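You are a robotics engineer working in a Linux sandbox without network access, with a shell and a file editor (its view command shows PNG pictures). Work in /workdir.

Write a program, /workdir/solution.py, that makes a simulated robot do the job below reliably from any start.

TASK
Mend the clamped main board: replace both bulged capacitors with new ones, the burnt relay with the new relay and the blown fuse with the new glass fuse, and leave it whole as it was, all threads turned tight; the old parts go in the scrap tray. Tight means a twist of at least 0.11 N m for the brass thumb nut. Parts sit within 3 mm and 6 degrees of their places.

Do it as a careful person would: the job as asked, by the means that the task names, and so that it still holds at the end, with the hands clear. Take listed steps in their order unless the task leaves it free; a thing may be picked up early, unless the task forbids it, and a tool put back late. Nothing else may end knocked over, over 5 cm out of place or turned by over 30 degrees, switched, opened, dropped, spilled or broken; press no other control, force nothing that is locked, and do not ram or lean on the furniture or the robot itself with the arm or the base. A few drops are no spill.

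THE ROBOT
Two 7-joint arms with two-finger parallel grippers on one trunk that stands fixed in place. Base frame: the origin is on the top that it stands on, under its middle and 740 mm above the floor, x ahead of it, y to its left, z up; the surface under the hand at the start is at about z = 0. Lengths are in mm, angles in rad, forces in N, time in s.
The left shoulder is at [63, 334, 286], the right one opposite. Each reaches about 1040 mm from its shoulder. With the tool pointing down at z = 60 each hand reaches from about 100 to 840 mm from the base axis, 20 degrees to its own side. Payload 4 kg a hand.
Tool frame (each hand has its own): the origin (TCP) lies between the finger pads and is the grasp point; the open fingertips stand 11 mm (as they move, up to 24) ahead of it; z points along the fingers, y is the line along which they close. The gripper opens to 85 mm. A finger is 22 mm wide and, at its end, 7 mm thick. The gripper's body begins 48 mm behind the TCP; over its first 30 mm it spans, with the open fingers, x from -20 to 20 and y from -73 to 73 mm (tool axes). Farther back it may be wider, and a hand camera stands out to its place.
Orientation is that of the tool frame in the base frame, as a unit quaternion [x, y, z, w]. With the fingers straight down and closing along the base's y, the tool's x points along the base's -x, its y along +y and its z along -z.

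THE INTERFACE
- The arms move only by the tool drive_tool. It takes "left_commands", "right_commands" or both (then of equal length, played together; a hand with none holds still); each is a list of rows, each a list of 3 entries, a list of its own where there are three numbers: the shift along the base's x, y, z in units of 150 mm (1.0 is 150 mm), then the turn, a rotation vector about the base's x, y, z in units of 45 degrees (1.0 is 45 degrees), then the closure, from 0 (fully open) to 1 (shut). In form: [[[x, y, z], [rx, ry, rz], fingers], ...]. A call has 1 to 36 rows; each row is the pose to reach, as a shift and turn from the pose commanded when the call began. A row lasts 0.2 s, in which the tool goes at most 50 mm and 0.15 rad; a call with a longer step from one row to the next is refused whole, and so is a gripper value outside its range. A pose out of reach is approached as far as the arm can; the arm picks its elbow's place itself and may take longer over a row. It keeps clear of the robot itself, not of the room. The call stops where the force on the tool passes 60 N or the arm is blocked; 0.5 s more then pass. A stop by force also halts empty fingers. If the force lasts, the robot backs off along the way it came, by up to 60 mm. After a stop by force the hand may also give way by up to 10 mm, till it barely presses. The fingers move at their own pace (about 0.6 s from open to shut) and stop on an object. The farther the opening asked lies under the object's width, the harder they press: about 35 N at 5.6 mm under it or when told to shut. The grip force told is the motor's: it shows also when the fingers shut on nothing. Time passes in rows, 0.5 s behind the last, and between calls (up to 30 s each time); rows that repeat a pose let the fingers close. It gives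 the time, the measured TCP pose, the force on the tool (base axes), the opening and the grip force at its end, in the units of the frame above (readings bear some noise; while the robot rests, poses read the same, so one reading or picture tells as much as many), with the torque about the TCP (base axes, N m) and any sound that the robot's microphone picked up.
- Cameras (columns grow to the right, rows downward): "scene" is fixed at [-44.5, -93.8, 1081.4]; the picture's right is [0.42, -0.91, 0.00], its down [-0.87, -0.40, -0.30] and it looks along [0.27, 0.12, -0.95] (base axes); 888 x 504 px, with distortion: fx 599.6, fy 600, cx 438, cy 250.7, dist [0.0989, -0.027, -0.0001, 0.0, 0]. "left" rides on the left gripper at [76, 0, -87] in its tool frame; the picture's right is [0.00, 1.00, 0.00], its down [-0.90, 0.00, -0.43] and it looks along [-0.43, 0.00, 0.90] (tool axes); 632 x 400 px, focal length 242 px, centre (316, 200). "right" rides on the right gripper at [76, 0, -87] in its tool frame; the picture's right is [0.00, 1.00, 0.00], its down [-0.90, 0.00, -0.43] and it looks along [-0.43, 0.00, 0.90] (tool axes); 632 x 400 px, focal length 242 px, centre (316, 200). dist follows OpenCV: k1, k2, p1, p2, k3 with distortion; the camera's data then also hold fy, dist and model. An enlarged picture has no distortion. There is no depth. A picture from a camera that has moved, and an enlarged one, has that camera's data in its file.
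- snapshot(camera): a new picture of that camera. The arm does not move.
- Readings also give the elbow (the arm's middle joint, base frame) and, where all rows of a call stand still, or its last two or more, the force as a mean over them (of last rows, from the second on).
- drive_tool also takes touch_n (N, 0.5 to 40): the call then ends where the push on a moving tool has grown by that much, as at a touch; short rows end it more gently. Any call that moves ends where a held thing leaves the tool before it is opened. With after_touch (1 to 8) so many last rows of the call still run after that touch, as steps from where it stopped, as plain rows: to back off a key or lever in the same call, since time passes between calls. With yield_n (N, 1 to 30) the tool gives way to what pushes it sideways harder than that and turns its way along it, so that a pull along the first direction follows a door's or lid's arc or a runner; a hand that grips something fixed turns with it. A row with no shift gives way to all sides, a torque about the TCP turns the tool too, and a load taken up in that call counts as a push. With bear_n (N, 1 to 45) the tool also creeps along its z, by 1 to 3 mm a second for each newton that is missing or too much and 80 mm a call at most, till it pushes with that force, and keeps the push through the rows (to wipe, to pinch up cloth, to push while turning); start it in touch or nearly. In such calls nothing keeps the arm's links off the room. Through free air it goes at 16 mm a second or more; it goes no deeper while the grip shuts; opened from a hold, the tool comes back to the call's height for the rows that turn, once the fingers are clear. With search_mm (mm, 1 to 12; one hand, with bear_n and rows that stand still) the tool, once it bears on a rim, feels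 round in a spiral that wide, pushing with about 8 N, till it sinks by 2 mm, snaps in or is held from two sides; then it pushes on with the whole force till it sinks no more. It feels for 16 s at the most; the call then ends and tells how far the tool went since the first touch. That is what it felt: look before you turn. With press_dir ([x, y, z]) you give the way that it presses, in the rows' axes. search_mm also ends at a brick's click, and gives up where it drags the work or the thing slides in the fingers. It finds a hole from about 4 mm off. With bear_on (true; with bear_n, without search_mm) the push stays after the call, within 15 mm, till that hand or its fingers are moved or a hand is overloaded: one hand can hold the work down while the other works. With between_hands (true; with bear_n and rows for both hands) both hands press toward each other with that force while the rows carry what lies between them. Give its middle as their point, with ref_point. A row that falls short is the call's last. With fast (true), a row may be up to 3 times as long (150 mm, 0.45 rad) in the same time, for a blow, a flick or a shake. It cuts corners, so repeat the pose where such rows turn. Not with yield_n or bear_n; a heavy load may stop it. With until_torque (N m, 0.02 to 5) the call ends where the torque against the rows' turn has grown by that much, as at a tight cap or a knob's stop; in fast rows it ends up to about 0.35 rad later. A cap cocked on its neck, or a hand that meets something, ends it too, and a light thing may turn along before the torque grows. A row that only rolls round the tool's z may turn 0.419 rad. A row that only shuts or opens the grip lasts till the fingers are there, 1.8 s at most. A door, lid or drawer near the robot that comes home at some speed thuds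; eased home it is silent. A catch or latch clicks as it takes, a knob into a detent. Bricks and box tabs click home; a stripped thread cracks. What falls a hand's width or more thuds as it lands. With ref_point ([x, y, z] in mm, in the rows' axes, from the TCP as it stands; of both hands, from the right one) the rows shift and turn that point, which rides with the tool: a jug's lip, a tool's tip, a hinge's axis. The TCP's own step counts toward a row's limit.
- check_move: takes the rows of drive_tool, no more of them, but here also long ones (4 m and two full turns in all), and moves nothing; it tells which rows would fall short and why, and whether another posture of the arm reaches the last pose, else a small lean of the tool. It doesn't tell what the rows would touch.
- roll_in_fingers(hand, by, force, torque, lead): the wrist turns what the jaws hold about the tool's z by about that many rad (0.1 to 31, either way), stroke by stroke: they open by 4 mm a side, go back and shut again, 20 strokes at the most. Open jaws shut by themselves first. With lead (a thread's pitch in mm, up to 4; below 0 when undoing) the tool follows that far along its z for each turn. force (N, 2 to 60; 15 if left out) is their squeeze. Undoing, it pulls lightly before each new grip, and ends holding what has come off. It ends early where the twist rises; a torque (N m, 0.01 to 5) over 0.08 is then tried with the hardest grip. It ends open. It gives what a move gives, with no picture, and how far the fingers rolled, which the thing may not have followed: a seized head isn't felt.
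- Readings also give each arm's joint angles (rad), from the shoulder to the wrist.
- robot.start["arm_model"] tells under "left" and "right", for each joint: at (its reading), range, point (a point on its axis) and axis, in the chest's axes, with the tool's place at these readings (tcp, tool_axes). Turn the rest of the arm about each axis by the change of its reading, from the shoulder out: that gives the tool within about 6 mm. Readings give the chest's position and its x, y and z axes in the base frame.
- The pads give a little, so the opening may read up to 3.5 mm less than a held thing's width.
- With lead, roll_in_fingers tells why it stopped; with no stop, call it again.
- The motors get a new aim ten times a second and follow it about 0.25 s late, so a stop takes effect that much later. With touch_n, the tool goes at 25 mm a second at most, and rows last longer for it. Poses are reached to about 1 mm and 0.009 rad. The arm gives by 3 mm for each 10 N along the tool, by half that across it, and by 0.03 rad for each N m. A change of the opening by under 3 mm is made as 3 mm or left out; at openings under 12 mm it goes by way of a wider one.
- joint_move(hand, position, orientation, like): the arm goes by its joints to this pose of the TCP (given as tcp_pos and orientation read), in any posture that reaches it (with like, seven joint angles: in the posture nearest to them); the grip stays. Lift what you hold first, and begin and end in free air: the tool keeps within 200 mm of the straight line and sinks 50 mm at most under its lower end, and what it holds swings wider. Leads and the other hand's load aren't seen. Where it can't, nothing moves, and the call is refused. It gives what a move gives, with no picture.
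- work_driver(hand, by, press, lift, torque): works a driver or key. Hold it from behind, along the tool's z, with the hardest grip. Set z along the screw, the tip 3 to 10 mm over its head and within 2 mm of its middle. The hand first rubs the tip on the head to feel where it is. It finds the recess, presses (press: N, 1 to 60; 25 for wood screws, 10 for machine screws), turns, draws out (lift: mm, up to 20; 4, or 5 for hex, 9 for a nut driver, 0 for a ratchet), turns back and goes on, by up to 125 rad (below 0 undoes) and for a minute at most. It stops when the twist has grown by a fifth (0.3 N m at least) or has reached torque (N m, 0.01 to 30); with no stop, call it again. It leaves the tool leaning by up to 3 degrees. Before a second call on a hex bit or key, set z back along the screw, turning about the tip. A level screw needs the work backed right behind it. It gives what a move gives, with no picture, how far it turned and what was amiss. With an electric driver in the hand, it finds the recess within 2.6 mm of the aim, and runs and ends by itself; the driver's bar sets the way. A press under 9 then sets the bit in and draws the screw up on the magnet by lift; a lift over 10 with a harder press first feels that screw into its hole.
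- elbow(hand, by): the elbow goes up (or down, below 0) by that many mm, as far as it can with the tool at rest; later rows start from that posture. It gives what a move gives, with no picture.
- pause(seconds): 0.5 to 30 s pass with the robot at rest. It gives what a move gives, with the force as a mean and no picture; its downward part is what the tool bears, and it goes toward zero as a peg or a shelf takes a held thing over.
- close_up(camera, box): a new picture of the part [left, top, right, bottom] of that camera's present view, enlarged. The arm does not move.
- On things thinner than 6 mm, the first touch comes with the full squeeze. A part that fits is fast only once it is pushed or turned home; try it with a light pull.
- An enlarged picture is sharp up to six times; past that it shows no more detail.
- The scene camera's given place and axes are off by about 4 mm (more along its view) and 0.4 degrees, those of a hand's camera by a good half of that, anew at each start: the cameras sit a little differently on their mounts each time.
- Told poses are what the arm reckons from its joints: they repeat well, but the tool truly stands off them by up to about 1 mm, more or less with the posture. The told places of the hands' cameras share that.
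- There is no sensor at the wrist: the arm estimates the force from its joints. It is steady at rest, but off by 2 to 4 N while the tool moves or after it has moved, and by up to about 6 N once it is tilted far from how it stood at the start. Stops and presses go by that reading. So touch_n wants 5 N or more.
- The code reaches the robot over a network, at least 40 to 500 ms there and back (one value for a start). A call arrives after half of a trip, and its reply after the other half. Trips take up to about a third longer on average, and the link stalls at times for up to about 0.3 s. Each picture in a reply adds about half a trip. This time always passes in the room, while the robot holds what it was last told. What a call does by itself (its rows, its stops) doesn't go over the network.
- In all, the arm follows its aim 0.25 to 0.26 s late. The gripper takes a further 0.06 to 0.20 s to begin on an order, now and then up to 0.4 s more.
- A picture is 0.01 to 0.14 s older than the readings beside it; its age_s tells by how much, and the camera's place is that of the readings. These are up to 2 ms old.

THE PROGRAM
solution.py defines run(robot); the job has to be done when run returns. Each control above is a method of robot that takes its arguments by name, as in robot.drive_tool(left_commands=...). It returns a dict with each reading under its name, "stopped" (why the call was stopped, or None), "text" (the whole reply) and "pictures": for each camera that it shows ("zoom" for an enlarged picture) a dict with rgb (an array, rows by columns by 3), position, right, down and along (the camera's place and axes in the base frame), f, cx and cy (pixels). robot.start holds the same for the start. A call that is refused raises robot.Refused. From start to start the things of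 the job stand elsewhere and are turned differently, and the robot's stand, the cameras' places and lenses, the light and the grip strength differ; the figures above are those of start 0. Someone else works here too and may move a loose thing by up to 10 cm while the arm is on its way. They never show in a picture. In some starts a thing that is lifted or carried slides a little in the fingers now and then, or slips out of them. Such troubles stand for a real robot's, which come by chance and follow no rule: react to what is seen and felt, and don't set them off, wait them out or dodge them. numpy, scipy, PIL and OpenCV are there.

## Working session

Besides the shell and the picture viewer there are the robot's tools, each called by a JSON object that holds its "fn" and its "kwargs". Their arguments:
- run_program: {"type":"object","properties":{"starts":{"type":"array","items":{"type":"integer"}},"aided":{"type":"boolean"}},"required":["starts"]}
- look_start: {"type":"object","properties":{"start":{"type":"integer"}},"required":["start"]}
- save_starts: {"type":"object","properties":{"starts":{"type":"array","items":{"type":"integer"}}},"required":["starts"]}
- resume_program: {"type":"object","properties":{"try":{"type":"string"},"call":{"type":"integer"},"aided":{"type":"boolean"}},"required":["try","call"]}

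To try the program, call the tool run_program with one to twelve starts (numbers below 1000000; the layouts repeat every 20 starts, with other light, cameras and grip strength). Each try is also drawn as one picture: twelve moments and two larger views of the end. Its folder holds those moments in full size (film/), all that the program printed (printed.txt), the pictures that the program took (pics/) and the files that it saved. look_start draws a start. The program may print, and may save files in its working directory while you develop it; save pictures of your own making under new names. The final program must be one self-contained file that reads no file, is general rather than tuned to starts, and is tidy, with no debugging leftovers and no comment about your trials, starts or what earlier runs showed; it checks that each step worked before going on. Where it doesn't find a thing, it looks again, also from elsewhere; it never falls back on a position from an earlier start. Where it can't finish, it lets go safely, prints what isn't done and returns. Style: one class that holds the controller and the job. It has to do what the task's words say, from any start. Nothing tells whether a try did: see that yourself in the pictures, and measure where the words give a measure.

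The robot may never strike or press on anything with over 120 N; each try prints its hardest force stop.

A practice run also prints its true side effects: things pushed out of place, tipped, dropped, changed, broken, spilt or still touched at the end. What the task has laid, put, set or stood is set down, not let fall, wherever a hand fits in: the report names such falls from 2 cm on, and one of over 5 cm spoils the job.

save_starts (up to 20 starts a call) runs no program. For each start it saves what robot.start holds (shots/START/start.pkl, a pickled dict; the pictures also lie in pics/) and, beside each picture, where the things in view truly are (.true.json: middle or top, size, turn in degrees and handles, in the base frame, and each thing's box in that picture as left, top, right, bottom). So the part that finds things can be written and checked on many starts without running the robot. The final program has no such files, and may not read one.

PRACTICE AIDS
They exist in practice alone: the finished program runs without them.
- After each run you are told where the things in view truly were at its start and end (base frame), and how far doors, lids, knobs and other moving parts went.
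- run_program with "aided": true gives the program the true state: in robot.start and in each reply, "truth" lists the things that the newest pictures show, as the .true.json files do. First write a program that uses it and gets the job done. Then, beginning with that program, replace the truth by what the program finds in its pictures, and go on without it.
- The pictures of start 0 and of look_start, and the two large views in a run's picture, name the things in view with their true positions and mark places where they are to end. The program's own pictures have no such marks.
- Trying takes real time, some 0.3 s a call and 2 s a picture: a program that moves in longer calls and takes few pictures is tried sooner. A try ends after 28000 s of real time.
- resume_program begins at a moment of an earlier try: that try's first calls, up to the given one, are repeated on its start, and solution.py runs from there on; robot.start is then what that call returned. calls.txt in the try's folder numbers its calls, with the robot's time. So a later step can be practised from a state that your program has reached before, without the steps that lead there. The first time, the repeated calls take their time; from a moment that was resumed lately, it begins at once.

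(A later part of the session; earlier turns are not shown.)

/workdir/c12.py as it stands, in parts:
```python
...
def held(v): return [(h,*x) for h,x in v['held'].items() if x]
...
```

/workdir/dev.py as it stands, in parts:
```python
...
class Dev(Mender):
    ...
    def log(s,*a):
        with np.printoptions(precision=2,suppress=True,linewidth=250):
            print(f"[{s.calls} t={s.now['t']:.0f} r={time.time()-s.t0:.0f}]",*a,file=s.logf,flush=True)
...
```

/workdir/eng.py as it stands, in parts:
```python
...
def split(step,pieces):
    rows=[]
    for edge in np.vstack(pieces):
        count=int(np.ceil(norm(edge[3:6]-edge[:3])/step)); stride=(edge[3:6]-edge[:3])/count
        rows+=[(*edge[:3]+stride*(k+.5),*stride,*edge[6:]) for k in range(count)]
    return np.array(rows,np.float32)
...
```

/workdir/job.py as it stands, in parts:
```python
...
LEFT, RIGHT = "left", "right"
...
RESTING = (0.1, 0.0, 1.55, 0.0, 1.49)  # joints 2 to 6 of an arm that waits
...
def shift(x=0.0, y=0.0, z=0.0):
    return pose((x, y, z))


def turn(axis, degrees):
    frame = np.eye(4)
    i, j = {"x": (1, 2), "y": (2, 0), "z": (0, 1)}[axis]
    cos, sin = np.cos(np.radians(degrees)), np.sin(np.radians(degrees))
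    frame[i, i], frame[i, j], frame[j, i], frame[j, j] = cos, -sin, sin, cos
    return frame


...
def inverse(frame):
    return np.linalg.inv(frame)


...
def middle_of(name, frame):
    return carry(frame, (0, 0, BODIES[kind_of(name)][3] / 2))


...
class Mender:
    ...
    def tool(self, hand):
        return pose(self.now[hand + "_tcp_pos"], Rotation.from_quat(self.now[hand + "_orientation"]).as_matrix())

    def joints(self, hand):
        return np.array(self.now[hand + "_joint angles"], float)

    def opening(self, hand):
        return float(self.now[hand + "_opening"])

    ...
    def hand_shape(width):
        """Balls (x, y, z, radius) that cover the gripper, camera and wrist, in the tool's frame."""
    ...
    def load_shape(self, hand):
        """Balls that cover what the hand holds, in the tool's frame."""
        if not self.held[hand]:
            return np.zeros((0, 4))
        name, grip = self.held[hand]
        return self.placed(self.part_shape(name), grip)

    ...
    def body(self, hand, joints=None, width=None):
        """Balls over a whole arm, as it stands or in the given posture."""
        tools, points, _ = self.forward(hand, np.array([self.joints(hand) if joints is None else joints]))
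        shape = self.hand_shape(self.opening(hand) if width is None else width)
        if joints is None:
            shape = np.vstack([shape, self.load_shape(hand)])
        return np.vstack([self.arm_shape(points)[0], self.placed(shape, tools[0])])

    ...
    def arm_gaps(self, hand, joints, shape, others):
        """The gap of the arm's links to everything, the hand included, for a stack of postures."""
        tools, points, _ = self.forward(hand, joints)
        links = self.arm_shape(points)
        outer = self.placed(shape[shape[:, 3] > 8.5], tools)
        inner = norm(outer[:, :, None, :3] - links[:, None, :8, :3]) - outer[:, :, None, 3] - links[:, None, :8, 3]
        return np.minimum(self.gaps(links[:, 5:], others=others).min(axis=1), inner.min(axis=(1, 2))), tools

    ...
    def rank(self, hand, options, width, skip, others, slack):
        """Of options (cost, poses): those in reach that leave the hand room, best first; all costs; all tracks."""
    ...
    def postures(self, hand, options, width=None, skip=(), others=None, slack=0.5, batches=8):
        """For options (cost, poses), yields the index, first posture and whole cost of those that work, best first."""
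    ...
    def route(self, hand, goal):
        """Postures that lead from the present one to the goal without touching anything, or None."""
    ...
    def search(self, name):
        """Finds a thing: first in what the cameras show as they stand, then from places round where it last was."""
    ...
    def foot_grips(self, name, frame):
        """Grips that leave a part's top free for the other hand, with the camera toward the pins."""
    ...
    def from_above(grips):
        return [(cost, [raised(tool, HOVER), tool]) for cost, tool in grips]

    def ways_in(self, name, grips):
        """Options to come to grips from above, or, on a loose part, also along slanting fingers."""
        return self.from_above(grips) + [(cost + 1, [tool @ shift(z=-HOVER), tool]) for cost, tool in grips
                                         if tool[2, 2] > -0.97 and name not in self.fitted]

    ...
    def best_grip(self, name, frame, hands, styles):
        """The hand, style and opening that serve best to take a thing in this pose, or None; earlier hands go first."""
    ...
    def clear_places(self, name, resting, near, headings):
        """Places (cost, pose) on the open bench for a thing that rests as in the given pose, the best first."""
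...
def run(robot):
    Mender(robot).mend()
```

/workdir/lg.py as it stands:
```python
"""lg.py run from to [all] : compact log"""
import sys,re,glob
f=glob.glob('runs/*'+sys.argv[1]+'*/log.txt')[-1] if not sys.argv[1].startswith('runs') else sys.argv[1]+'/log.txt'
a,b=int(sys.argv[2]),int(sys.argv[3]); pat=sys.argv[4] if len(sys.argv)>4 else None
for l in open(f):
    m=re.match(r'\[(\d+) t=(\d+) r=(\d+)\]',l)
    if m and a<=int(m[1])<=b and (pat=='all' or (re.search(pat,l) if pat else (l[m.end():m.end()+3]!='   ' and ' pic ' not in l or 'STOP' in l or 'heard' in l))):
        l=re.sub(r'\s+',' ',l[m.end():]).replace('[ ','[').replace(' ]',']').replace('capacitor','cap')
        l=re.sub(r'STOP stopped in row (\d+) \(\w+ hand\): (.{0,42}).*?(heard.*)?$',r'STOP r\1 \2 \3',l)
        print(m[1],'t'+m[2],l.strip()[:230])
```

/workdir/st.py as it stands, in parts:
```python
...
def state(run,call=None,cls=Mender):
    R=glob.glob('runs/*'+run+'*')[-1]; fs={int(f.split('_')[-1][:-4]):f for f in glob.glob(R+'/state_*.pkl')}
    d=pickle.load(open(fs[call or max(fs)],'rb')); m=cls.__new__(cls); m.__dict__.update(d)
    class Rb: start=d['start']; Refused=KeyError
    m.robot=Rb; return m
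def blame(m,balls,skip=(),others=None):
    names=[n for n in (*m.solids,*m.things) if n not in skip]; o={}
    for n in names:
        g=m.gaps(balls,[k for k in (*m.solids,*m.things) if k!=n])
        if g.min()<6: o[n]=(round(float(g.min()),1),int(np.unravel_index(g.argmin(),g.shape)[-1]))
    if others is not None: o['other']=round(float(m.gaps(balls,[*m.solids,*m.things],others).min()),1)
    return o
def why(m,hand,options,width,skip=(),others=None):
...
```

```bash
cd /workdir; echo 410; python3 lg.py 018_start410 40 125 'FOUND|TROUBLE|STEP|hold|comes_away|unscrew ' | tail -22; echo 411; python3 lg.py 018_start411 190 240 | tail -22; cat st.py
```

```text
410
91 t232 d r 23 spin/unscrew [239.1 120.1 113.1] F [1.5 2.3 2.3] Tz -0.05 op 18.8
95 t245 d r 23 spin/unscrew [239. 120.5 113.7] F [1.5 4.3 2.2] Tz 0.05 op 18.0
96 t246 d r 3 comes_away/unscrew [239. 120.5 113.8] F [1.5 7.4 -8.4] Tz 0.05 op 18.0
97 t247 d r 1 comes_away/unscrew [239. 120.5 113.8] F [1.1 5. 1.] Tz 0.05 op 18.0
101 t261 d r 23 spin/unscrew [239. 120.1 115.5] F [-0.5 6.2 1.4] Tz 0.09 op 18.4
102 t262 d r 3 comes_away/unscrew [239.1 120.1 115.5] F [0.8 8.4 -10.1] Tz 0.13 op 18.4
103 t263 d r 1 comes_away/unscrew [239.1 120.1 115.5] F [0. 5.3 0.8] Tz 0.12 op 18.4
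107 t277 d r 23 spin/unscrew [239. 119.5 117.7] F [1.3 3.3 2.9] Tz -0.07 op 18.8
108 t278 d r 4 comes_away/unscrew [239. 119.5 117.7] F [2. 7.3 -9.5] Tz -0.06 op 18.8
109 t279 d r 1 comes_away/unscrew [239. 119.5 117.7] F [1.6 4.9 -1.5] Tz -0.05 op 18.8
113 t293 d r 23 spin/unscrew [239.1 119.5 118.9] F [0.9 3.7 2.] Tz -0.07 op 18.8
114 t294 d r 3 comes_away/unscrew [238.7 118.2 123.4] F [-0.1 0.7 0.7] Tz -0.03 op 18.8
115 t295 TROUBLE NoWay('the right hand has no free way') take_nut_off/put_aside/put/approach
115 t295 TROUBLE NoWay('the right hand has no free way') take_nut_off/put_aside/put/approach
115 t295 TROUBLE NoWay('the right hand has no free way') take_nut_off/put_aside/put/approach
115 t295 TROUBLE NoWay('the right hand has no free way') take_nut_off/put_aside/put/approach
115 t295 TROUBLE NoWay('the right hand has no free way') take_nut_off/put_aside/put/approach
115 t295 TROUBLE NoWay('the right hand has no free way') take_nut_off/put_aside/put/approach
115 t295 STEP set_down left
115 t295 STEP rest left
116 t300 STEP set_down right
119 t304 STEP rest right
411
191 t474 hold first bulged cap mid [-1.06 0.46 25.71] d [-1.34 0.46 2.21] [-0.16 1.84 -3.27] 0.24
194 t479 tray [370.01 328.73 0.01] 0.73
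196 t483 hold first bulged cap mid [-1.98 0.02 26.13] d [-0.92 -0.44 0.42] [0.13 0.3 -2.74] 0.25
200 t489 STEP fit first new cap first bulged cap
205 t505 glance first new cap [0.01 1.29 -0.09] [1.5 -2.49 -0.07] 0.53
212 t514 hold first new cap mid [0.45 0.64 14.38] d [0.27 0.64 0.65] [-7.87 1.17 -0.17] 0.25
215 t524 hold first new cap mid [-0.41 0.48 14.48] d [-0.87 -0.16 0.1] [1.05 -0.36 0.24] 0.3
228 t552 best first new cap 2 [199.98 -345. 11.98] 0.64
228 t552 FOUND first new cap [199.46 -345.15 10.98] z [-0.02 1. -0.] x [0.96 0.02 0.26]
230 t561 TROUBLE NoWay('the left hand has no free way') fit/plug_in/fetch/pick_up/take/reach_for/approach
231 t562 TROUBLE NoWay('the left hand has no free way') fit/plug_in/fetch/pick_up/take/reach_for/approach
232 t564 TROUBLE NoWay('the left hand has no free way') fit/plug_in/fetch/pick_up/take/reach_for/approach
233 t565 TROUBLE NoWay('the left hand has no free way') fit/plug_in/fetch/pick_up/take/reach_for/approach
234 t566 TROUBLE NoWay('the left hand has no free way') fit/plug_in/fetch/pick_up/take/reach_for/approach
235 t568 TROUBLE NoWay('the left hand has no free way') fit/plug_in/fetch/pick_up/take/reach_for/approach
235 t568 STEP set_down left
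235 t568 STEP rest left
235 t568 STEP set_down right
235 t568 STEP rest right
from vw import *
import time,re
def state(run,call=None,cls=Mender):
    R=glob.glob('runs/*'+run+'*')[-1]; fs={int(f.split('_')[-1][:-4]):f for f in glob.glob(R+'/state_*.pkl')}
    d=pickle.load(open(fs[call or max(fs)],'rb')); m=cls.__new__(cls); m.__dict__.update(d)
    class Rb: start=d['start']; Refused=KeyError
    m.robot=Rb; return m
def blame(m,balls,skip=(),others=None):
    names=[n for n in (*m.solids,*m.things) if n not in skip]; o={}
    for n in names:
        g=m.gaps(balls,[k for k in (*m.solids,*m.things) if k!=n])
        if g.min()<6: o[n]=(round(float(g.min()),1),int(np.unravel_index(g.argmin(),g.shape)[-1]))
    if others is not None: o['other']=round(float(m.gaps(balls,[*m.solids,*m.things],others).min()),1)
    return o
def why(m,hand,options,width,skip=(),others=None):
    shape=m.hand_shape(width); others=m.body(OTHER[hand]) if others is None else others
    for c,poses in options:
        tr=m.fill_in(np.array([poses])); span=norm(carry(tr,[(0,0,-309)])[:,:,0]-m.arms[hand]['points'][1])
        low,high=m.arms[hand]['range'].T; J,e=m.converge(hand,m.random.uniform(low,high,(200,7)),np.repeat(tr[:,0],200,0),50,inset=.08); J=J[e>.08]
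        s=f'{hand} x{poses[-1][:3,0].round(1)} span {span.min():.0f}-{span.max():.0f} hand {blame(m,m.placed(shape,tr[0]),skip,others)} ik {len(J)}'
        if len(J):
            P,e=m.follow(hand,J,np.repeat(tr,len(J),0)); g=m.arm_gaps(hand,P.reshape(-1,7),shape,others)[0].reshape(len(J),-1).min(1); ok=(e>.08)&(g>0); b=np.argmax(np.where(e>.08,g,-99))
            s+=f' ok {ok.sum()} gap {g[b]:.0f} ease {e[b]:.2f}'
            if not ok.any(): s+=str(blame(m,m.arm_shape(m.forward(hand,P[b])[1])[:,5:],(),others))
        print(s)
```

```bash
cd /workdir && export OMP_NUM_THREADS=1 && ls runs/018_start410/state* && cat > t1.py <<'EOF'
from st import *
m=state('018_start410',115)
print(m.tool(RIGHT).round(2), m.joints(RIGHT), m.joints(LEFT), m.held[RIGHT][1].round(2), m.aim[RIGHT].round(2))
name,grip=m.held[RIGHT]
places=m.clear_places(name,m.seats[name],m.tool(RIGHT)[:3,3],(0, 45, -45, 90, -90, 180))[:200]
options=m.from_above([(c,f@inverse(grip)) for c,f in places])
print(len(options), len(m.rank(RIGHT,options,30,(),m.body(LEFT),.5)[0]))
why(m,RIGHT,options[:3],30)
shape=np.vstack([m.hand_shape(m.opening(RIGHT)),m.load_shape(RIGHT)])
print(blame(m,m.body(RIGHT)[5:],(),m.body(LEFT)), m.arm_gaps(RIGHT,m.joints(RIGHT)[None],shape,m.body(LEFT))[0])
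for i,(ix,j,c) in zip(range(6),m.postures(RIGHT,options,30)): print(ix,options[ix][1][0][:3,3].round(),j.round(2),c,m.route(RIGHT,j))
EOF
python3 t1.py
```

```text
runs/018_start410/state_0.pkl
runs/018_start410/state_115.pkl
runs/018_start410/state_116.pkl
runs/018_start410/state_119.pkl
runs/018_start410/state_72.pkl
[[ -0.37  -0.93   0.   238.5 ]
 [ -0.93   0.37   0.   117.9 ]
 [ -0.    -0.    -1.   131.6 ]
 [  0.     0.     0.     1.  ]] [ 0.61  0.85 -1.04  1.62  0.8   1.14  2.48] [-0.36  0.1   0.11  1.56 -0.01  1.49 -1.87] [[ 0.94  0.35  0.01 -1.66]
 [ 0.35 -0.94  0.    0.  ]
 [ 0.01  0.   -1.   21.87]
 [ 0.    0.    0.    1.  ]] [[ -0.37  -0.93   0.   238.5 ]
 [ -0.93   0.37   0.   117.9 ]
 [ -0.    -0.    -1.   131.6 ]
 [  0.     0.     0.     1.  ]]
200 0
right x[0.9 0.4 0. ] span 591-598 hand {'bench': (-0.4, 0), 'other': 21.5} ik 129 ok 90 gap 40 ease 0.34
right x[0.9 0.4 0. ] span 550-558 hand {'bench': (-0.4, 0), 'other': 4.4} ik 109 ok 73 gap 40 ease 0.37
right x[0.9 0.4 0. ] span 599-606 hand {'bench': (-0.4, 0), 'other': 40.0} ik 125 ok 100 gap 40 ease 0.16
{'other': 40.0} [40.]
```

```bash
cd /workdir && export OMP_NUM_THREADS=1 && python3 lg.py 018_start411 215 231 all | cut -c1-150; cat > t2.py <<'EOF'
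from st import *
m=state('018_start411',235)
name='first new capacitor'; F=m.things[name]
print(m.board[:3,3],{n:middle_of(n,f).round() for n,f in m.things.items() if f[2,3]<30})
b=m.best_grip(name,F,[RIGHT,LEFT],[m.foot_grips]); print(b)
m.now['right_joint angles']=[-.45,*RESTING,0]
options=m.ways_in(name,m.foot_grips(name,F))
for i,(ix,j,c) in zip(range(6),m.postures(LEFT,options,b[2],[name])): print(ix,options[ix][1][0][:3,3].round(),j.round(2),c,m.route(LEFT,j))
m=state('018_start411',231); print(m.joints(RIGHT),m.joints(LEFT),m.tool(RIGHT)[:3,3])
for i,(ix,j,c) in zip(range(6),m.postures(LEFT,options,b[2],[name])): print(ix,options[ix][1][0][:3,3].round(),j.round(2),c,m.route(LEFT,j))
why(m,LEFT,options[:3],b[2],[name])
EOF
python3 t2.py
```

```text
215 t524 pic v051_measure_hold_first_new_cap
215 t524 hold first new cap mid [-0.41 0.48 14.48] d [-0.87 -0.16 0.1] [1.05 -0.36 0.24] 0.3
216 t526 d l 2 put/lay_in_the_open [201.8 -340.4 45.5] F [1.2 0. -1.5] Tz 0.08 op 21.5
217 t528 d l 4 put/lay_in_the_open [202. -340. 28.9] F [0.8 -0.1 -0.8] Tz 0.16 op 21.5
218 t529 d l 1 set_fingers/release [202. -339.9 29.] F [0.7 0. -0.7] Tz 0.16 op 34.0
219 t530 d l 3 release/put [202.1 -339.9 84.9] F [1.5 -0.2 -0.5] Tz -0.04 op 34.5
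220 t530 pic v052_search_first_new_cap
221 t530 pic v053_search_first_new_cap
222 t530 pic v054_search_first_new_cap
223 t534 j l 0 rest/work_with [417.8 98.7 386.5] F [0.6 -1.4 0.4] Tz 0.0 op 34.5
224 t538 j l 0 rest/work_with [380.7 483.6 370.3] F [1.4 -1. -0.4] Tz -0.01 op 34.0
225 t543 j r 0 approach/view_from [223.6 -371.6 162.9] F [-0.3 0.4 0.8] Tz 0.02 op 64.5
226 t543 pic v055_examine_first_new_cap
227 t552 j r 0 approach/view_from [207. -347.2 118.9] F [0.2 -0.6 1.4] Tz -0.12 op 64.5
228 t552 pic v056_examine_first_new_cap
228 t552 best first new cap 2 [199.98 -345. 11.98] 0.64
228 t552 FOUND first new cap [199.46 -345.15 10.98] z [-0.02 1. -0.] x [0.96 0.02 0.26]
229 t560 j r 0 rest/work_with [404.9 -416.8 370.7] F [-1.5 -1.2 1.4] Tz -0.02 op 64.5
230 t561 d l 1 set_fingers/reach_for [381. 483.3 370.3] F [1.7 -1.3 -0.3] Tz -0.02 op 34.0
230 t561 TROUBLE NoWay('the left hand has no free way') fit/plug_in/fetch/pick_up/take/reach_for/approach
231 t562 d l 1 set_fingers/reach_for [381. 483.3 370.3] F [1.7 -1.2 -0.2] Tz 0.0 op 34.0
231 t562 TROUBLE NoWay('the left hand has no free way') fit/plug_in/fetch/pick_up/take/reach_for/approach
[239.48  77.78   0.  ] {'tray': array([370., 329.,  14.]), 'foam': array([ 277., -182.,   10.]), 'second new capacitor': array([ 135., -248.,   11.]), 'new relay': array([105.,   9.,   7.]), 'left nut': array([226., 286.,   9.]), 'right nut': array([ 171., -106.,    9.]), 'cover': array([ 352., -313.,   24.]), 'first bulged capacitor': array([349., 302.,  25.]), 'first new capacitor': array([ 199., -345.,   11.])}
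('left', <bound method Mender.foot_grips of <job.Mender object at 0x7fa6520aeba0>>, np.float64(34.0))
[-0.25  0.1   0.01  1.55 -0.    1.49 -0.04] [-0.38  0.1   0.08  1.55 -0.01  1.49 -1.99] [ 404.8 -416.6  370.2]
left x[ 0. -1.  0.] span 713-719 hand {'bench': (3.1, 0), 'other': -7.7} ik 96 ok 11 gap 4 ease 0.16
left x[ 0.  -1.  -0.3] span 797-802 hand {'bench': (3.1, 4), 'other': 28.0} ik 0
left x[ 0.  -0.9 -0.5] span 875-878 hand {'bench': (3.0, 4), 'walls': (-63.5, 84), 'other': 40.0} ik 0
```

```bash
cd /workdir && export OMP_NUM_THREADS=1 && python3 lg.py 018_start412 505 552 all | grep -v ' pic ' | cut -c1-150 | head -32; ls runs/018_start412/state* | tail -30 | sed 's/.*_//' | tr '\n' ' '; echo; echo 417;  python3 lg.py 018_start417 300 338 all | grep -v ' pic ' | cut -c1-150 | head -40
```

```text
505 t1119 j r 0 rest/work_with [191.2 25.1 166.9] F [-1.2 0. 2.1] Tz -0.23 op 37.6
506 t1123 j r 0 rest/work_with [404.7 -417. 370.9] F [0.3 0.5 3.2] Tz -0.25 op 37.6
507 t1124 d l 1 set_fingers/reach_for [381.2 484. 370.2] F [-0.9 0.7 -0.2] Tz 0.18 op 14.8
508 t1128 j l 0 approach/reach_for [514. 130. 388.3] F [-2.1 -0.4 -0.4] Tz 0.34 op 14.8
509 t1131 j l 0 approach/reach_for [442.9 -146.4 452.3] F [-1. 1.1 -0.6] Tz 0.22 op 14.8
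510 t1135 j l 0 approach/reach_for [505.7 -196.4 333.1] F [-2.5 1.9 -0.6] Tz 0.08 op 14.8
511 t1138 j l 0 approach/reach_for [255.8 -63.1 153.1] F [-0.6 0. -0.7] Tz -0.02 op 14.8
512 t1140 j l 0 approach/reach_for [187.8 13.1 131.] F [0.8 -0.1 -0.5] Tz -0.01 op 14.8
513 t1141 j l 0 approach/reach_for [150.6 69.4 121.1] F [-0.6 0.2 0.] Tz 0.14 op 14.8
513 t1141 glance blown fuse [-0.19 1.69 0.] [0. -0. 0.16] 0.48
514 t1142 d l 1 reach_for/take [150.8 71. 121.] F [-0.8 0.2 -0.2] Tz 0.1 op 14.8
515 t1143 d l 2 reach_for/take [146.6 71.7 91.3] F [-1.3 0.7 -0.6] Tz 0.01 op 14.8
516 t1145 d l 5 reach_for/take [143.6 71.4 66.6] F [-0.5 0.4 -1.4] Tz -0.08 op 14.8
517 t1146 d l 1 set_fingers/close_on [143.4 71.4 66.9] F [-1.2 0. 0.] Tz -0.03 op 6.4
518 t1148 d l 4 take/pick_up [146. 70.8 79.5] F [-0.9 1.1 -1.5] Tz -0.07 op 6.4 heard: pop
519 t1149 d l 2 take/pick_up [150.1 71.2 121.5] F [-0.1 1. -0.6] Tz -0.11 op 6.4
520 t1149 hold blown fuse mid [-8.67 -0.65 20.69] d [-0.18 -0.65 -0.1] [-0. -0.12 -0.26] 0.48
521 t1150 d l 2 convey/approach [150.6 71.1 151.7] F [-0.1 0.3 -0.4] Tz 0.03 op 6.4
522 t1154 d l 13 convey/approach [326.8 336.9 151.5] F [-1.6 -0.4 -0.5] Tz 0.13 op 6.4
523 t1154 tray [319.96 329.49 -0.02] 0.64
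524 t1162 d l 21 convey/approach [343.5 356.9 89.3] F [-0.9 -0.5 0.6] Tz 0.0 op 6.4
525 t1162 hold blown fuse mid [-8.47 -0.14 20.69] d [0.21 0.51 -0.] [-0.38 0.13 0.18] 0.64
526 t1164 d l 2 put/lay_on [343.1 357.2 49.9] F [-0.5 0. 0.2] Tz 0.22 op 6.4
527 t1165 d l 4 put/lay_on [343.3 356.9 33.9] F [-1.3 -1.2 0.1] Tz 0.16 op 6.4
528 t1166 d l 1 set_fingers/release [343.3 357. 34.] F [-1.4 -1.2 0.1] Tz 0.16 op 18.0
529 t1168 d l 3 release/put [343.5 357.4 89.] F [-0.4 -0.6 0.9] Tz 0.14 op 18.0
529 t1168 STEP fit new fuse blown fuse
530 t1170 d l 1 set_fingers/reach_for [343.4 357.2 88.6] F [-0.4 -0.7 1.] Tz 0.13 op 14.8
531 t1175 j l 0 approach/reach_for [371.8 315.2 226.] F [0.3 -0.4 -0.7] Tz -0.06 op 14.8
532 t1178 j l 0 approach/reach_for [261.3 17.3 199.8] F [-0.9 0.6 -0.2] Tz 0.02 op 14.8
533 t1182 j l 0 approach/reach_for [345. -95.4 165.] F [0.1 1.4 -1.5] Tz 0.01 op 14.8
534 t1186 j l 0 approach/reach_for [143.6 -171.9 106.6] F [-1.3 -0.3 0.3] Tz 0.39 op 14.8
0.pkl 109.pkl 159.pkl 178.pkl 181.pkl 201.pkl 317.pkl 367.pkl 390.pkl 438.pkl 460.pkl 504.pkl 529.pkl 543.pkl 549.pkl 552.pkl 60.pkl 
417
300 t704 d r 2 reach_for/take [145.7 50.5 50.] F [0.5 0.2 2.] Tz 0.05 op 34.0
301 t706 d r 5 reach_for/take [145.4 49.7 25.5] F [0.7 1.4 1.3] Tz 0.04 op 34.0
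302 t707 d r 1 set_fingers/close_on [145.4 49.8 25.6] F [0.8 1.3 1.2] Tz 0.04 op 21.8
303 t709 d r 4 take/pick_up [146.3 50.2 38.6] F [0.4 -0.1 -4.] Tz -0.14 op 21.8
304 t710 d r 2 take/pick_up [145.5 49.8 80.4] F [-0.1 0.5 -1.5] Tz 0.15 op 21.8
305 t710 hold second new cap mid [-17.05 0.07 15.39] d [0.02 0.07 0.63] [-0.48 -0.63 -0.23] 0.31
306 t712 d l 1 set_fingers/hand_over [381.2 483. 370.4] F [0.6 -0.1 0.] Tz -0.02 op 34.3
307 t720 j r 0 meet/hand_over [178.1 63.6 113.3] F [-0.6 -1.6 -2.9] Tz -0.2 op 21.8
307 t720 REFUSED joint_move it found no way there; nothing moved
308 t727 j l 0 meet/hand_over [325.6 446.5 550.2] F [-0.4 -0.5 -0.2] Tz 0.06 op 34.3
309 t731 j l 0 meet/hand_over [178.1 408.4 681.1] F [-0.6 -0.8 0.1] Tz 0.06 op 34.3
310 t738 j l 0 meet/hand_over [132.4 535.1 587.1] F [-1.4 -1.5 0.7] Tz 0.11 op 34.3
311 t742 j l 0 meet/hand_over [313.5 292.8 855.9] F [-2.9 -0.4 -0.2] Tz 0.24 op 34.3
312 t752 j l 0 meet/hand_over [-9.4 256.2 846.5] F [-0.9 0.3 -0.6] Tz 0.09 op 34.3
313 t754 j r 0 meet/hand_over [177.7 62.7 203.3] F [-1.2 0.6 -2.8] Tz 0.0 op 21.8
314 t758 j r 0 meet/hand_over [139.3 30.8 203.3] F [1.2 0.9 -1.3] Tz -0.27 op 21.8
315 t759 j r 0 meet/hand_over [139.1 30.9 148.3] F [0.2 1.3 -0.1] Tz -0.17 op 21.8
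316 t767 j l 0 meet/hand_over [-36. 241.1 622.6] F [0.6 -0.4 -0.8] Tz -0.12 op 34.3
317 t770 j l 0 meet/hand_over [22.3 161. 879.5] F [-1.1 0.2 -1.7] Tz -0.09 op 34.3
318 t774 j l 0 meet/hand_over [193.6 113. 827.6] F [-1.4 -0.1 -0.5] Tz 0.11 op 34.3
319 t777 j l 0 meet/hand_over [321.7 -205.2 397.] F [-0.8 0. -0.1] Tz 0.09 op 34.3
320 t781 j l 0 meet/hand_over [216. 11.7 204.3] F [1.2 -0.7 1.1] Tz -0.09 op 34.3
321 t781 hold second new cap mid [-18.14 0.3 15.53] d [-1.08 0.23 0.14] [-112.46 -0.62 -1.46] 0.24
322 t781 sight second new cap [-1.57 1.16 -0.1] [-17.73 5.43 -18.23] 0.51
323 t788 d l 13 hand_over/fetch [198.9 13.9 187.8] F [1.7 -1.2 -0.2] Tz 0.04 op 34.3
324 t788 sight second new cap [-0.32 -0.94 0.07] [6.39 -173.92 -39.88] 0.3
325 t792 d l 26 hand_over/fetch [181.8 17.8 174.1] F [-1.5 1. 3.9] Tz 0.12 op 35.4
326 t793 d l 21 hand_over/fetch [181.9 17.8 174.] F [-1.2 0.9 3.9] Tz 0.12 op 35.4
326 t793 TROUBLE RuntimeError('the left hand was held up: None') fit/plug_in/fetch/hand_over/glide
326 t793 TROUBLE NoWay('the right hand has no free way') fit/plug_in/fetch/lay_in_the_open/put/approach
326 t793 TROUBLE NoWay('the right hand has no free way') fit/plug_in/fetch/lay_in_the_open/put/approach
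326 t793 TROUBLE NoWay('the right hand has no free way') fit/plug_in/fetch/lay_in_the_open/put/approach
326 t793 TROUBLE NoWay('the right hand has no free way') fit/plug_in/fetch/lay_in_the_open/put/approach
326 t793 TROUBLE NoWay('the right hand has no free way') fit/plug_in/fetch/lay_in_the_open/put/approach
326 t793 STEP set_down left
326 t793 STEP rest left
327 t811 j l 0 rest [395.1 200. 268.6] F [-0.5 -0.2 0.4] Tz 0.0 op 34.3
328 t814 j l 0 rest [381.6 483.6 370.6] F [1.3 -0.9 -1.] Tz 0.0 op 34.3
328 t814 STEP set_down right
329 t830 d r 8 convey/approach [145.4 64.2 84.7] F [-0.1 -0.3 -0.5] Tz 0.07 op 21.8
```

```bash
cd /workdir && export OMP_NUM_THREADS=1 && python3 lg.py 018_start412 534 546 all | cut -c1-150 | head -24; ls runs/018_start417/v*.png | tail -8 | tr '\n' ' '; cat mont.py; python3 mont.py v/m.png 3 520 $(ls runs/018_start417/v*.png | tail -7 | head -6)
```

```text
534 t1186 j l 0 approach/reach_for [143.6 -171.9 106.6] F [-1.3 -0.3 0.3] Tz 0.39 op 14.8
535 t1186 pic v102_glance_new_fuse
535 t1186 glance new fuse [0.8 1.78 0.01] [-0.07 -0.02 -0.15] 0.44
536 t1188 d l 1 reach_for/take [144.7 -169. 106.9] F [-1.9 0.1 -1.3] Tz 0.35 op 14.8
537 t1189 d l 2 reach_for/take [144.6 -169.4 76.7] F [-2.3 1.3 0.2] Tz 0.48 op 14.8
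538 t1191 d l 5 reach_for/take [144.7 -170. 51.9] F [-2. 0.2 -0.3] Tz 0.31 op 14.8
539 t1192 d l 1 set_fingers/close_on [144.7 -170. 51.8] F [-2. 0. -0.2] Tz 0.31 op 6.4
540 t1194 d l 4 take/pick_up [144.6 -169.7 64.9] F [-0.8 -0.5 -0.6] Tz 0.15 op 6.4
541 t1195 d l 2 take/pick_up [144.5 -169.9 107.1] F [-0.6 1.6 -1.1] Tz 0.17 op 6.4
542 t1195 pic v103_measure_hold_new_fuse
542 t1195 hold new fuse mid [-8.6 0.65 20.85] d [-0.22 0.65 -0.27] [0.14 -0.19 -0.1] 0.44
542 t1195 TROUBLE NoWay('the left hand has no free way') fit/clip_in/approach
543 t1197 d l 6 back_off/back_off [144.9 -169.5 162.2] F [-0.6 1. -1.] Tz 0.16 op 6.4
543 t1197 TROUBLE NoWay('the left hand has no free way') fit/clip_in/approach
543 t1197 TROUBLE NoWay('the left hand has no free way') fit/clip_in/approach
543 t1197 TROUBLE NoWay('the left hand has no free way') fit/clip_in/approach
543 t1197 TROUBLE NoWay('the left hand has no free way') fit/clip_in/approach
543 t1197 TROUBLE NoWay('the left hand has no free way') fit/clip_in/approach
543 t1197 STEP set_down left
544 t1223 d l 6 convey/approach [181.3 -271.7 80.3] F [-1.8 0.6 -0.8] Tz 0.3 op 6.4
545 t1223 pic v104_measure_hold_left
545 t1223 hold new fuse mid [-8.67 -0.24 21.57] d [-0.07 -0.89 0.72] [-0.35 0.23 -0.16] 0.44
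546 t1224 d l 2 put/lay_on [180.3 -270.9 41.9] F [-1.4 1.3 -0.4] Tz 0.17 op 6.4
runs/018_start417/v064_tray_spots_second_bulged_capacitor.png runs/018_start417/v065_measure_hold_second_bulged_capacitor.png runs/018_start417/v066_glance_second_new_capacitor.png runs/018_start417/v067_measure_hold_second_new_capacitor.png runs/018_start417/v068_measure_hold_second_new_capacitor.png runs/018_start417/v069_sight_in_hand_second_new_capacitor.png runs/018_start417/v070_sight_in_hand_second_new_capacitor.png runs/018_start417/v071_measure_hold_right.png import sys
from PIL import Image, ImageDraw
def mont(files,out,cols=2,w=None):
    ims=[Image.open(f).convert('RGB') for f in files]
    if w: ims=[i.resize((w,int(i.height*w/i.width)),Image.LANCZOS) for i in ims]
    W=max(i.width for i in ims);H=max(i.height for i in ims)
    m=Image.new('RGB',(W*cols,H*((len(ims)+cols-1)//cols)))
    for k,(i,f) in enumerate(zip(ims,files)):
        ImageDraw.Draw(i).text((3,3),'/'.join(f.split('/')[-2:]),fill=(255,255,0))
        m.paste(i,((k%cols)*W,(k//cols)*H))
    m.save(out)
if __name__=='__main__':
    a=sys.argv[1:]
    mont(a[3:],a[0],int(a[1]),int(a[2]) or None)
```

View /workdir/v/m.png

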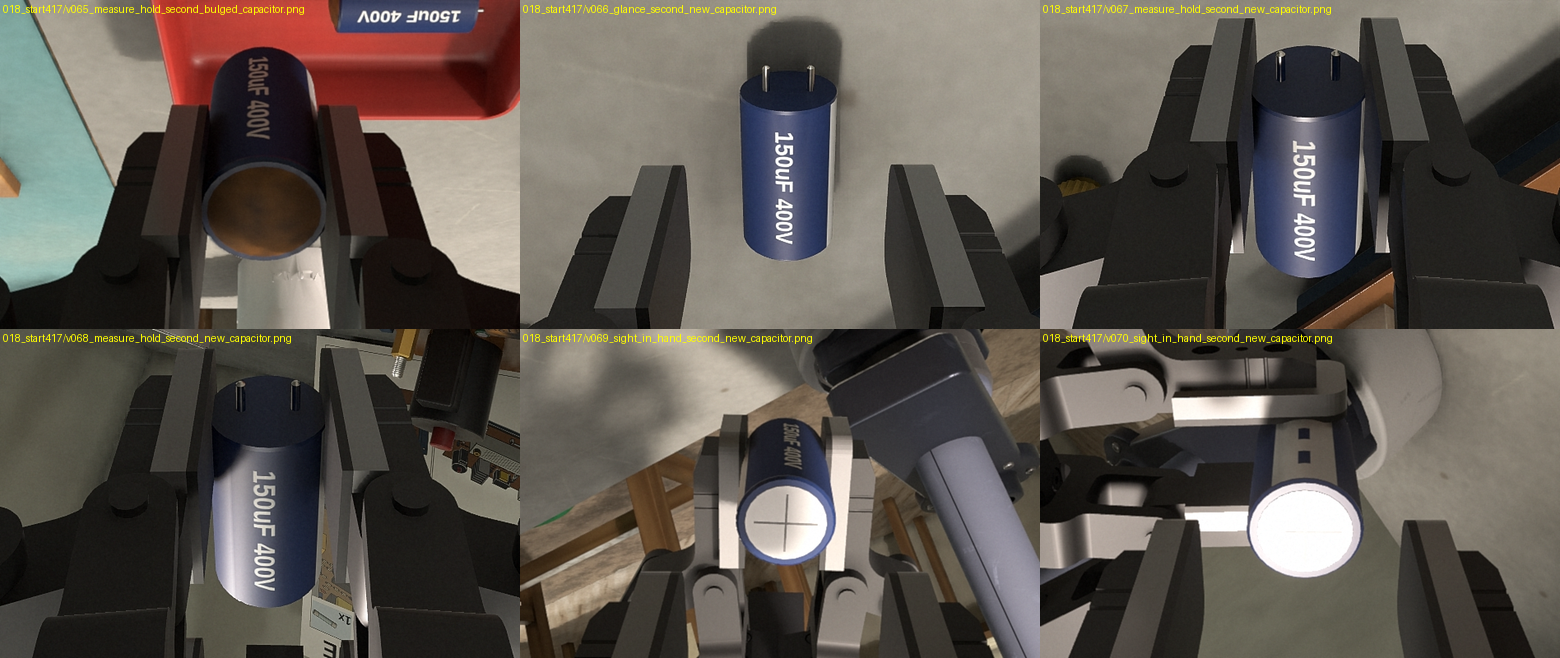

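```bash
cd /workdir && export OMP_NUM_THREADS=1 && cat > t2.py <<'EOF'
from st import *
m=state('018_start412',543)
hand=LEFT; seat=m.bias[hand]@m.seats['blown fuse']; middle=shift(z=16)
grip=m.held[hand][1]@middle; print(grip.round(2))
tools = [(abs(roll - 90) / 7, seat @ middle @ turn("y", flip) @ turn("z", roll) @ inverse(grip)) for flip in (0, 180) for roll in range(0, 360, 5)]
tools = [(np.degrees(np.arcsin(abs(tool[2, 1]))) / 7, tool) for _, tool in tools if tool[2, 2] < -0.5]
tools.sort(key=lambda t:t[0])
why(m,hand,m.from_above(tools[:10]),15,['clips'])
print({n:middle_of(n,f).round() for n,f in m.things.items() if f[2,3]>30})
EOF
python3 t2.py; cat > pr.py <<'EOF'
"""pr.py run... : table of presses"""
import sys,re,glob,numpy as np
np.set_printoptions(precision=1,suppress=True)
V=lambda s: np.array(s.split(),float)
for R in sys.argv[1:]:
  for f in sorted(glob.glob('runs/*'+R+'*/log.txt')):
    rows=[]; cur=None; hold=holes=None
    for l in open(f):
        if a:=re.search(r'hold (.*) mid \[(.*?)\]',l): hold=(a[1],V(a[2]))
        if a:=re.search(r'holes \[(.*?)\] \[(.*?)\]',l): holes=V(a[1]); off=V(a[2])
        if a:=re.search(r'\[(\d+) .* d (\w) \d+ press_home/plug_in \[(.*?)\] F \[(.*?)\]',l):
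            if cur is None: cur=[]; rows.append((a[1],a[2],hold,holes,off,cur))
            cur.append((V(a[3]),V(a[4]),'snap' in l))
        else: cur=None
    print('==',f[5:17])
    for c,h,hold,holes,off,cur in rows:
        if len(cur)<4: continue
        ok=any(s for *_,s in cur)
        print(c,h,hold[0][:6],'mid',hold[1],'off',off[:2],'at',(cur[1][0]-holes)[:2],'z',*[f"{p[2]:.1f}{'*'*s}" for p,F,s in cur[2:-1]],'Fz',cur[-2][1][2],*(('end',(cur[-1][0]-holes)[:2]) if ok else ()))
EOF
python3 pr.py 018 | sed 's/\[ */[/g; s/  */ /g; s/ \]/]/g' | awk '/^==/{print;n=0;next}{n++; if(n<=11)print}'
```

```text
[[-0.    0.71  0.71 -8.6 ]
 [-1.   -0.   -0.    0.65]
 [-0.   -0.71  0.71 20.85]
 [ 0.    0.    0.    1.  ]]
left x[0.  0.7 0.7] span 489-492 hand {'trunk': (-7.1, 70), 'second new capacitor': (4.8, 24), 'other': 40.0} ik 103 ok 53 gap 40 ease 0.16
left x[-0.  -0.7  0.7] span 87-102 hand {'first new capacitor': (5.8, 68), 'other': 40.0} ik 0
left x[ 0.1 -0.7  0.7] span 107-123 hand {'board': (5.1, 39), 'middle capacitor': (3.6, 62), 'first new capacitor': (1.9, 68), 'other': 40.0} ik 0
left x[-0.1  0.7  0.7] span 486-489 hand {'trunk': (-12.5, 70), 'board': (5.1, 39), 'other': 40.0} ik 116 ok 66 gap 40 ease 0.45
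left x[-0.1 -0.7  0.7] span 67-83 hand {'board': (5.2, 1), 'other': 40.0} ik 0
left x[0.1 0.7 0.7] span 493-497 hand {'trunk': (-0.4, 70), 'board': (5.2, 1), 'second new capacitor': (1.9, 24), 'other': 40.0} ik 101 ok 53 gap 40 ease 0.12
left x[ 0.1 -0.7  0.7] span 127-145 hand {'board': (3.8, 39), 'middle capacitor': (2.0, 62), 'first new capacitor': (-2.2, 68), 'other': 40.0} ik 0
left x[-0.1  0.7  0.7] span 484-486 hand {'trunk': (-16.4, 70), 'board': (3.8, 39), 'other': 40.0} ik 115 ok 55 gap 40 ease 0.16
left x[-0.1 -0.7  0.7] span 48-65 hand {'board': (4.0, 1), 'other': 40.0} ik 0
left x[0.1 0.7 0.7] span 498-503 hand {'board': (4.0, 1), 'second new capacitor': (0.0, 24), 'other': 40.0} ik 110 ok 59 gap 40 ease 0.51
{'middle capacitor': array([191.,  96.,  56.]), 'first new capacitor': array([191., 132.,  56.]), 'second new capacitor': array([191.,  60.,  56.]), 'new relay': array([191.,  24.,  48.])}
== 018_start408
260 l first mid [-0.9 -0.3 24.5] off [0.2 0.2] at [-0.1 -2.8] z 81.4 80.6 78.6 76.9* Fz 19.2 end [-1.2 -2.2]
349 l second mid [-1.8 -0.1 24.7] off [-0.2 -0.2] at [0.1 -3.4] z 82.4 81.8 81.0 79.7 Fz 17.5
360 l second mid [-1.5 -0.2 24.6] off [-0.1 0.1] at [-0.3 -1.4] z 82.1 81.1 79.6 77.1* Fz 17.0 end [-0.5 -1.6]
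453 l new re mid [-2.1 0.2 24.6] off [-0.1 0.2] at [0.2 1.8] z 76.1 74.4 73.2 70.8* Fz 14.8 end [-0.1 2.2]
== 018_start409
255 r first mid [-1.2 0.3 22.] off [0. 0.] at [0.5 -2.] z 79.6 79.6 79.5 79.5 Fz 18.4
266 r first mid [-1.5 0.6 22.5] off [-0.3 0.1] at [0.8 -1.5] z 79.7 77.6 76.5 74.6* Fz 15.4 end [0.4 -1.2]
334 l second mid [-0.1 0.8 24.2] off [-0.3 -0.1] at [0.5 -0.5] z 81.0 80.5 80.3 76.0* Fz 12.3 end [0.4 -0.2]
430 l new re mid [0.6 -0.1 24.6] off [-0. -0.2] at [-0.1 0.8] z 76.3 74.9 74.0 71.2* Fz 16.0 end [-0.2 0.8]
== 018_start410
== 018_start411
== 018_start412
239 r first mid [-1.8 1. 26.5] off [0.5 0.1] at [-1.2 2.3] z 83.1 82.2 82.1 80.2 Fz 16.6
251 r first mid [-2.4 1. 27.2] off [0.4 0.3] at [-0.4 2.1] z 84.5 82.7 82.6 82.0 Fz 18.7
262 r first mid [-4.6 1.3 28.] off [0.4 -0.] at [-0.7 4.1] z 84.6 83.1 83.1 83.1 Fz 18.7
274 r first mid [-4.7 1.4 29.6] off [0.4 0.2] at [-2. 2.4] z 86.2 83.0 83.0 83.0 Fz 20.5
286 r first mid [-7.5 0.8 31.8] off [0.5 -0.] at [-1.1 5.8] z 88.3 82.7 82.7 82.7 Fz 19.4
298 r first mid [-8.4 1.2 33.5] off [0.5 0.1] at [-1.5 7.3] z 90.0 84.4 82.7 82.4 Fz 18.2
310 r first mid [-8.7 1.3 33.5] off [0.4 0.1] at [-1.3 3.4] z 90.0 84.5 82.4 82.2 Fz 17.2
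322 r first mid [-10.2 0.7 34.8] off [0.3 0.2] at [-1.3 3.1] z 92.1 86.4 81.8 81.8 Fz 21.5
333 r first mid [-10. 0. 34.7] off [0.4 0.3] at [-0.3 1.4] z 91.8 86.6 81.7 81.4 Fz 22.1
344 r first mid [-10.6 0.8 32.8] off [0.8 0.2] at [-1. 1.7] z 90.6 85.0 81.1 81.0 Fz 18.4
356 r first mid [-8.8 0.8 30.4] off [0.7 0.3] at [-1.7 -2.8] z 87.2 82.0 79.7 75.3* Fz 14.1 end [-1.3 -3.5]
== 018_start413
265 l first mid [-1.6 0.9 24.6] off [0.5 0.6] at [-0.7 1.9] z 82.6 82.1 82.0 82.0 Fz 23.6
277 l first mid [-1.1 0.9 24.1] off [0.2 0.5] at [-0.8 0.1] z 82.5 82.1 77.4* Fz 7.1 end [-0.5 0.1]
341 l second mid [0.8 0.7 23.3] off [0.2 0.2] at [-0.7 0.2] z 81.9 80.4 76.8* Fz 9.7 end [-1. 0.2]
437 r new re mid [-1.2 0.8 24.] off [0.1 0.2] at [-0.3 2.1] z 75.0 73.5 72.6 70.2* Fz 16.2 end [-0.7 1.]
== 018_start414
== 018_start415
260 r first mid [0.1 -0.8 23.5] off [-0.4 0.2] at [-0.4 0.4] z 81.0 80.8 80.1 79.9 Fz 14.8
272 r first mid [-0.9 -0.4 23.3] off [-0.2 0.4] at [-0.2 -0.7] z 81.7 80.8 80.8 80.7 Fz 15.2
284 r first mid [-0.8 -0. 23.6] off [-0.4 0.6] at [0. 0.2] z 82.2 80.7 80.7 80.6 Fz 13.8
296 r first mid [-0.9 -0.6 24.2] off [-0.3 0.2] at [-0.2 -1.4] z 81.0 79.7 78.3 77.5 Fz 13.8
308 r first mid [-2. 0.1 24.1] off [-0.1 0.5] at [0.1 0.1] z 80.7 79.7 79.7 79.7 Fz 14.4
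320 r first mid [-2.5 -0.1 23.8] off [-0.1 0.6] at [0.1 1.3] z 80.5 79.7 79.7 79.6 Fz 15.1
332 r first mid [-2.6 -0.3 24.6] off [-0.3 0.6] at [-0.8 -1.7] z 80.9 80.8 80.8 80.8 Fz 15.0
344 r first mid [-2.9 -0.4 24.1] off [-0.1 0.7] at [-0.5 -0.8] z 81.8 79.9 79.9 79.8 Fz 14.7
356 r first mid [-2.9 -0.3 24.3] off [-0.1 0.4] at [-0.2 0.1] z 81.2 79.8 79.3 79.3 Fz 15.3
367 r first mid [-2.7 -0.1 24.1] off [-0.2 0.5] at [-0.6 2.3] z 81.4 79.7 79.4 79.4 Fz 15.9
379 r first mid [-2.9 -0.7 23.1] off [-0.1 0.4] at [-0.5 0.] z 80.5 80.4 80.4 80.4 Fz 14.5
== 018_start416
269 r first mid [0.1 0.9 24.9] off [0.2 -0.] at [-0.6 0.4] z 83.7 83.5 82.8 82.8 Fz 17.9
280 r first mid [-0.9 1.3 25.1] off [0.3 0.3] at [-1.3 0.6] z 83.2 82.9 82.5 80.3 Fz 14.0
291 r first mid [-0.3 0.6 24.] off [0.1 0.1] at [-0.6 -1.1] z 83.0 82.9 Fz 12.1
301 r first mid [-1. 1.2 24.3] off [0.1 -0.] at [-1.2 -2.8] z 82.8 82.2 82.1 77.5* Fz 7.9 end [-1.1 -3.2]
365 r second mid [-1. -0.5 25.7] off [-0.2 0.1] at [-0.5 -2.1] z 83.0 82.1 80.0 77.8* Fz 15.6 end [-0.3 -1.3]
474 l new re mid [0.6 0.3 24.1] off [0.2 0.3] at [0.1 -0.5] z 75.8 75.2 73.5 70.1* Fz 15.5 end [-0.7 -0.4]
== 018_start417
233 l first mid [0.4 -0.1 24.6] off [0.1 -0.] at [0.1 -0.6] z 84.1 84.0 Fz 10.3
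242 l first mid [0.1 -0.1 24.2] off [0. 0.1] at [0.6 0.4] z 84.7 84.3 Fz 13.2
251 l first mid [-1.4 -0.5 26.1] off [0. 0.1] at [0.6 2.7] z 84.4 84.4 84.4 84.4 Fz 22.7
263 l first mid [-0.3 -0.6 25.5] off [-0.1 0.1] at [0.6 0.] z 83.5 83.2 81.1 78.4* Fz 17.4 end [0.8 -0.1]
== 018_start418
333 l first mid [1. 0.5 24.3] off [-0.1 0.1] at [0.6 0.9] z 82.1 80.9 80.6 80.2 Fz 24.1
344 l first mid [0.9 0.8 24.7] off [-0.1 0.] at [0.9 2.] z 81.2 80.2 80.0 76.0* Fz 13.7 end [0.9 2.7]
408 r second mid [2.9 0.4 21.8] off [-0.1 0.2] at [1.3 3.6] z 81.6 81.6 Fz 13.9
417 r second mid [1.4 0.9 23.4] off [-0.2 0.2] at [1. 1.5] z 80.1 80.1 80.1 80.1 Fz 17.3
428 r second mid [0.5 0.5 23.8] off [-0.2 0.1] at [0.5 2.6] z 81.5 81.5 80.6 79.3 Fz 15.4
440 r second mid [0.3 0.2 23.5] off [-0. -0.1] at [0.1 0.9] z 80.3 79.6 79.6 79.6 Fz 19.1
452 r second mid [0.2 0.5 23.7] off [-0.3 0.] at [0.5 2.5] z 79.8 79.8 79.8 79.8 Fz 16.9
463 r second mid [0.1 0.8 24.] off [-0.3 0.1] at [0.8 4.1] z 80.6 80.1 80.1 80.1 Fz 18.7
475 r second mid [-0.2 0.3 22.5] off [-0.2 0.1] at [0.5 0.6] z 78.8 78.7 78.7 78.7 Fz 16.4
487 r second mid [0.2 0.7 22.7] off [-0.3 0.2] at [1.6 1.9] z 78.7 78.6 78.6 78.6 Fz 18.1
498 r second mid [0.2 0.1 22.5] off [-0.2 0.2] at [0.4 2.] z 79.8 79.7 78.9 77.8 Fz 17.1
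== 018_start419
239 l first mid [-1.7 -0.9 24.8] off [0.3 0.] at [0.9 1.7] z 83.1 82.8 80.3 78.0* Fz 18.0 end [0.5 1.8]
345 l second mid [2. 0.8 24.1] off [-0.1 -0.1] at [0.2 -0.2] z 81.9 81.1 79.2 77.2* Fz 17.4 end [0.7 -0.2]
408 r new re mid [-0.5 0.5 24.4] off [0.7 -0.] at [0.6 -0.4] z 75.4 74.6 72.9 70.2* Fz 13.5 end [0.4 -0.7]
```

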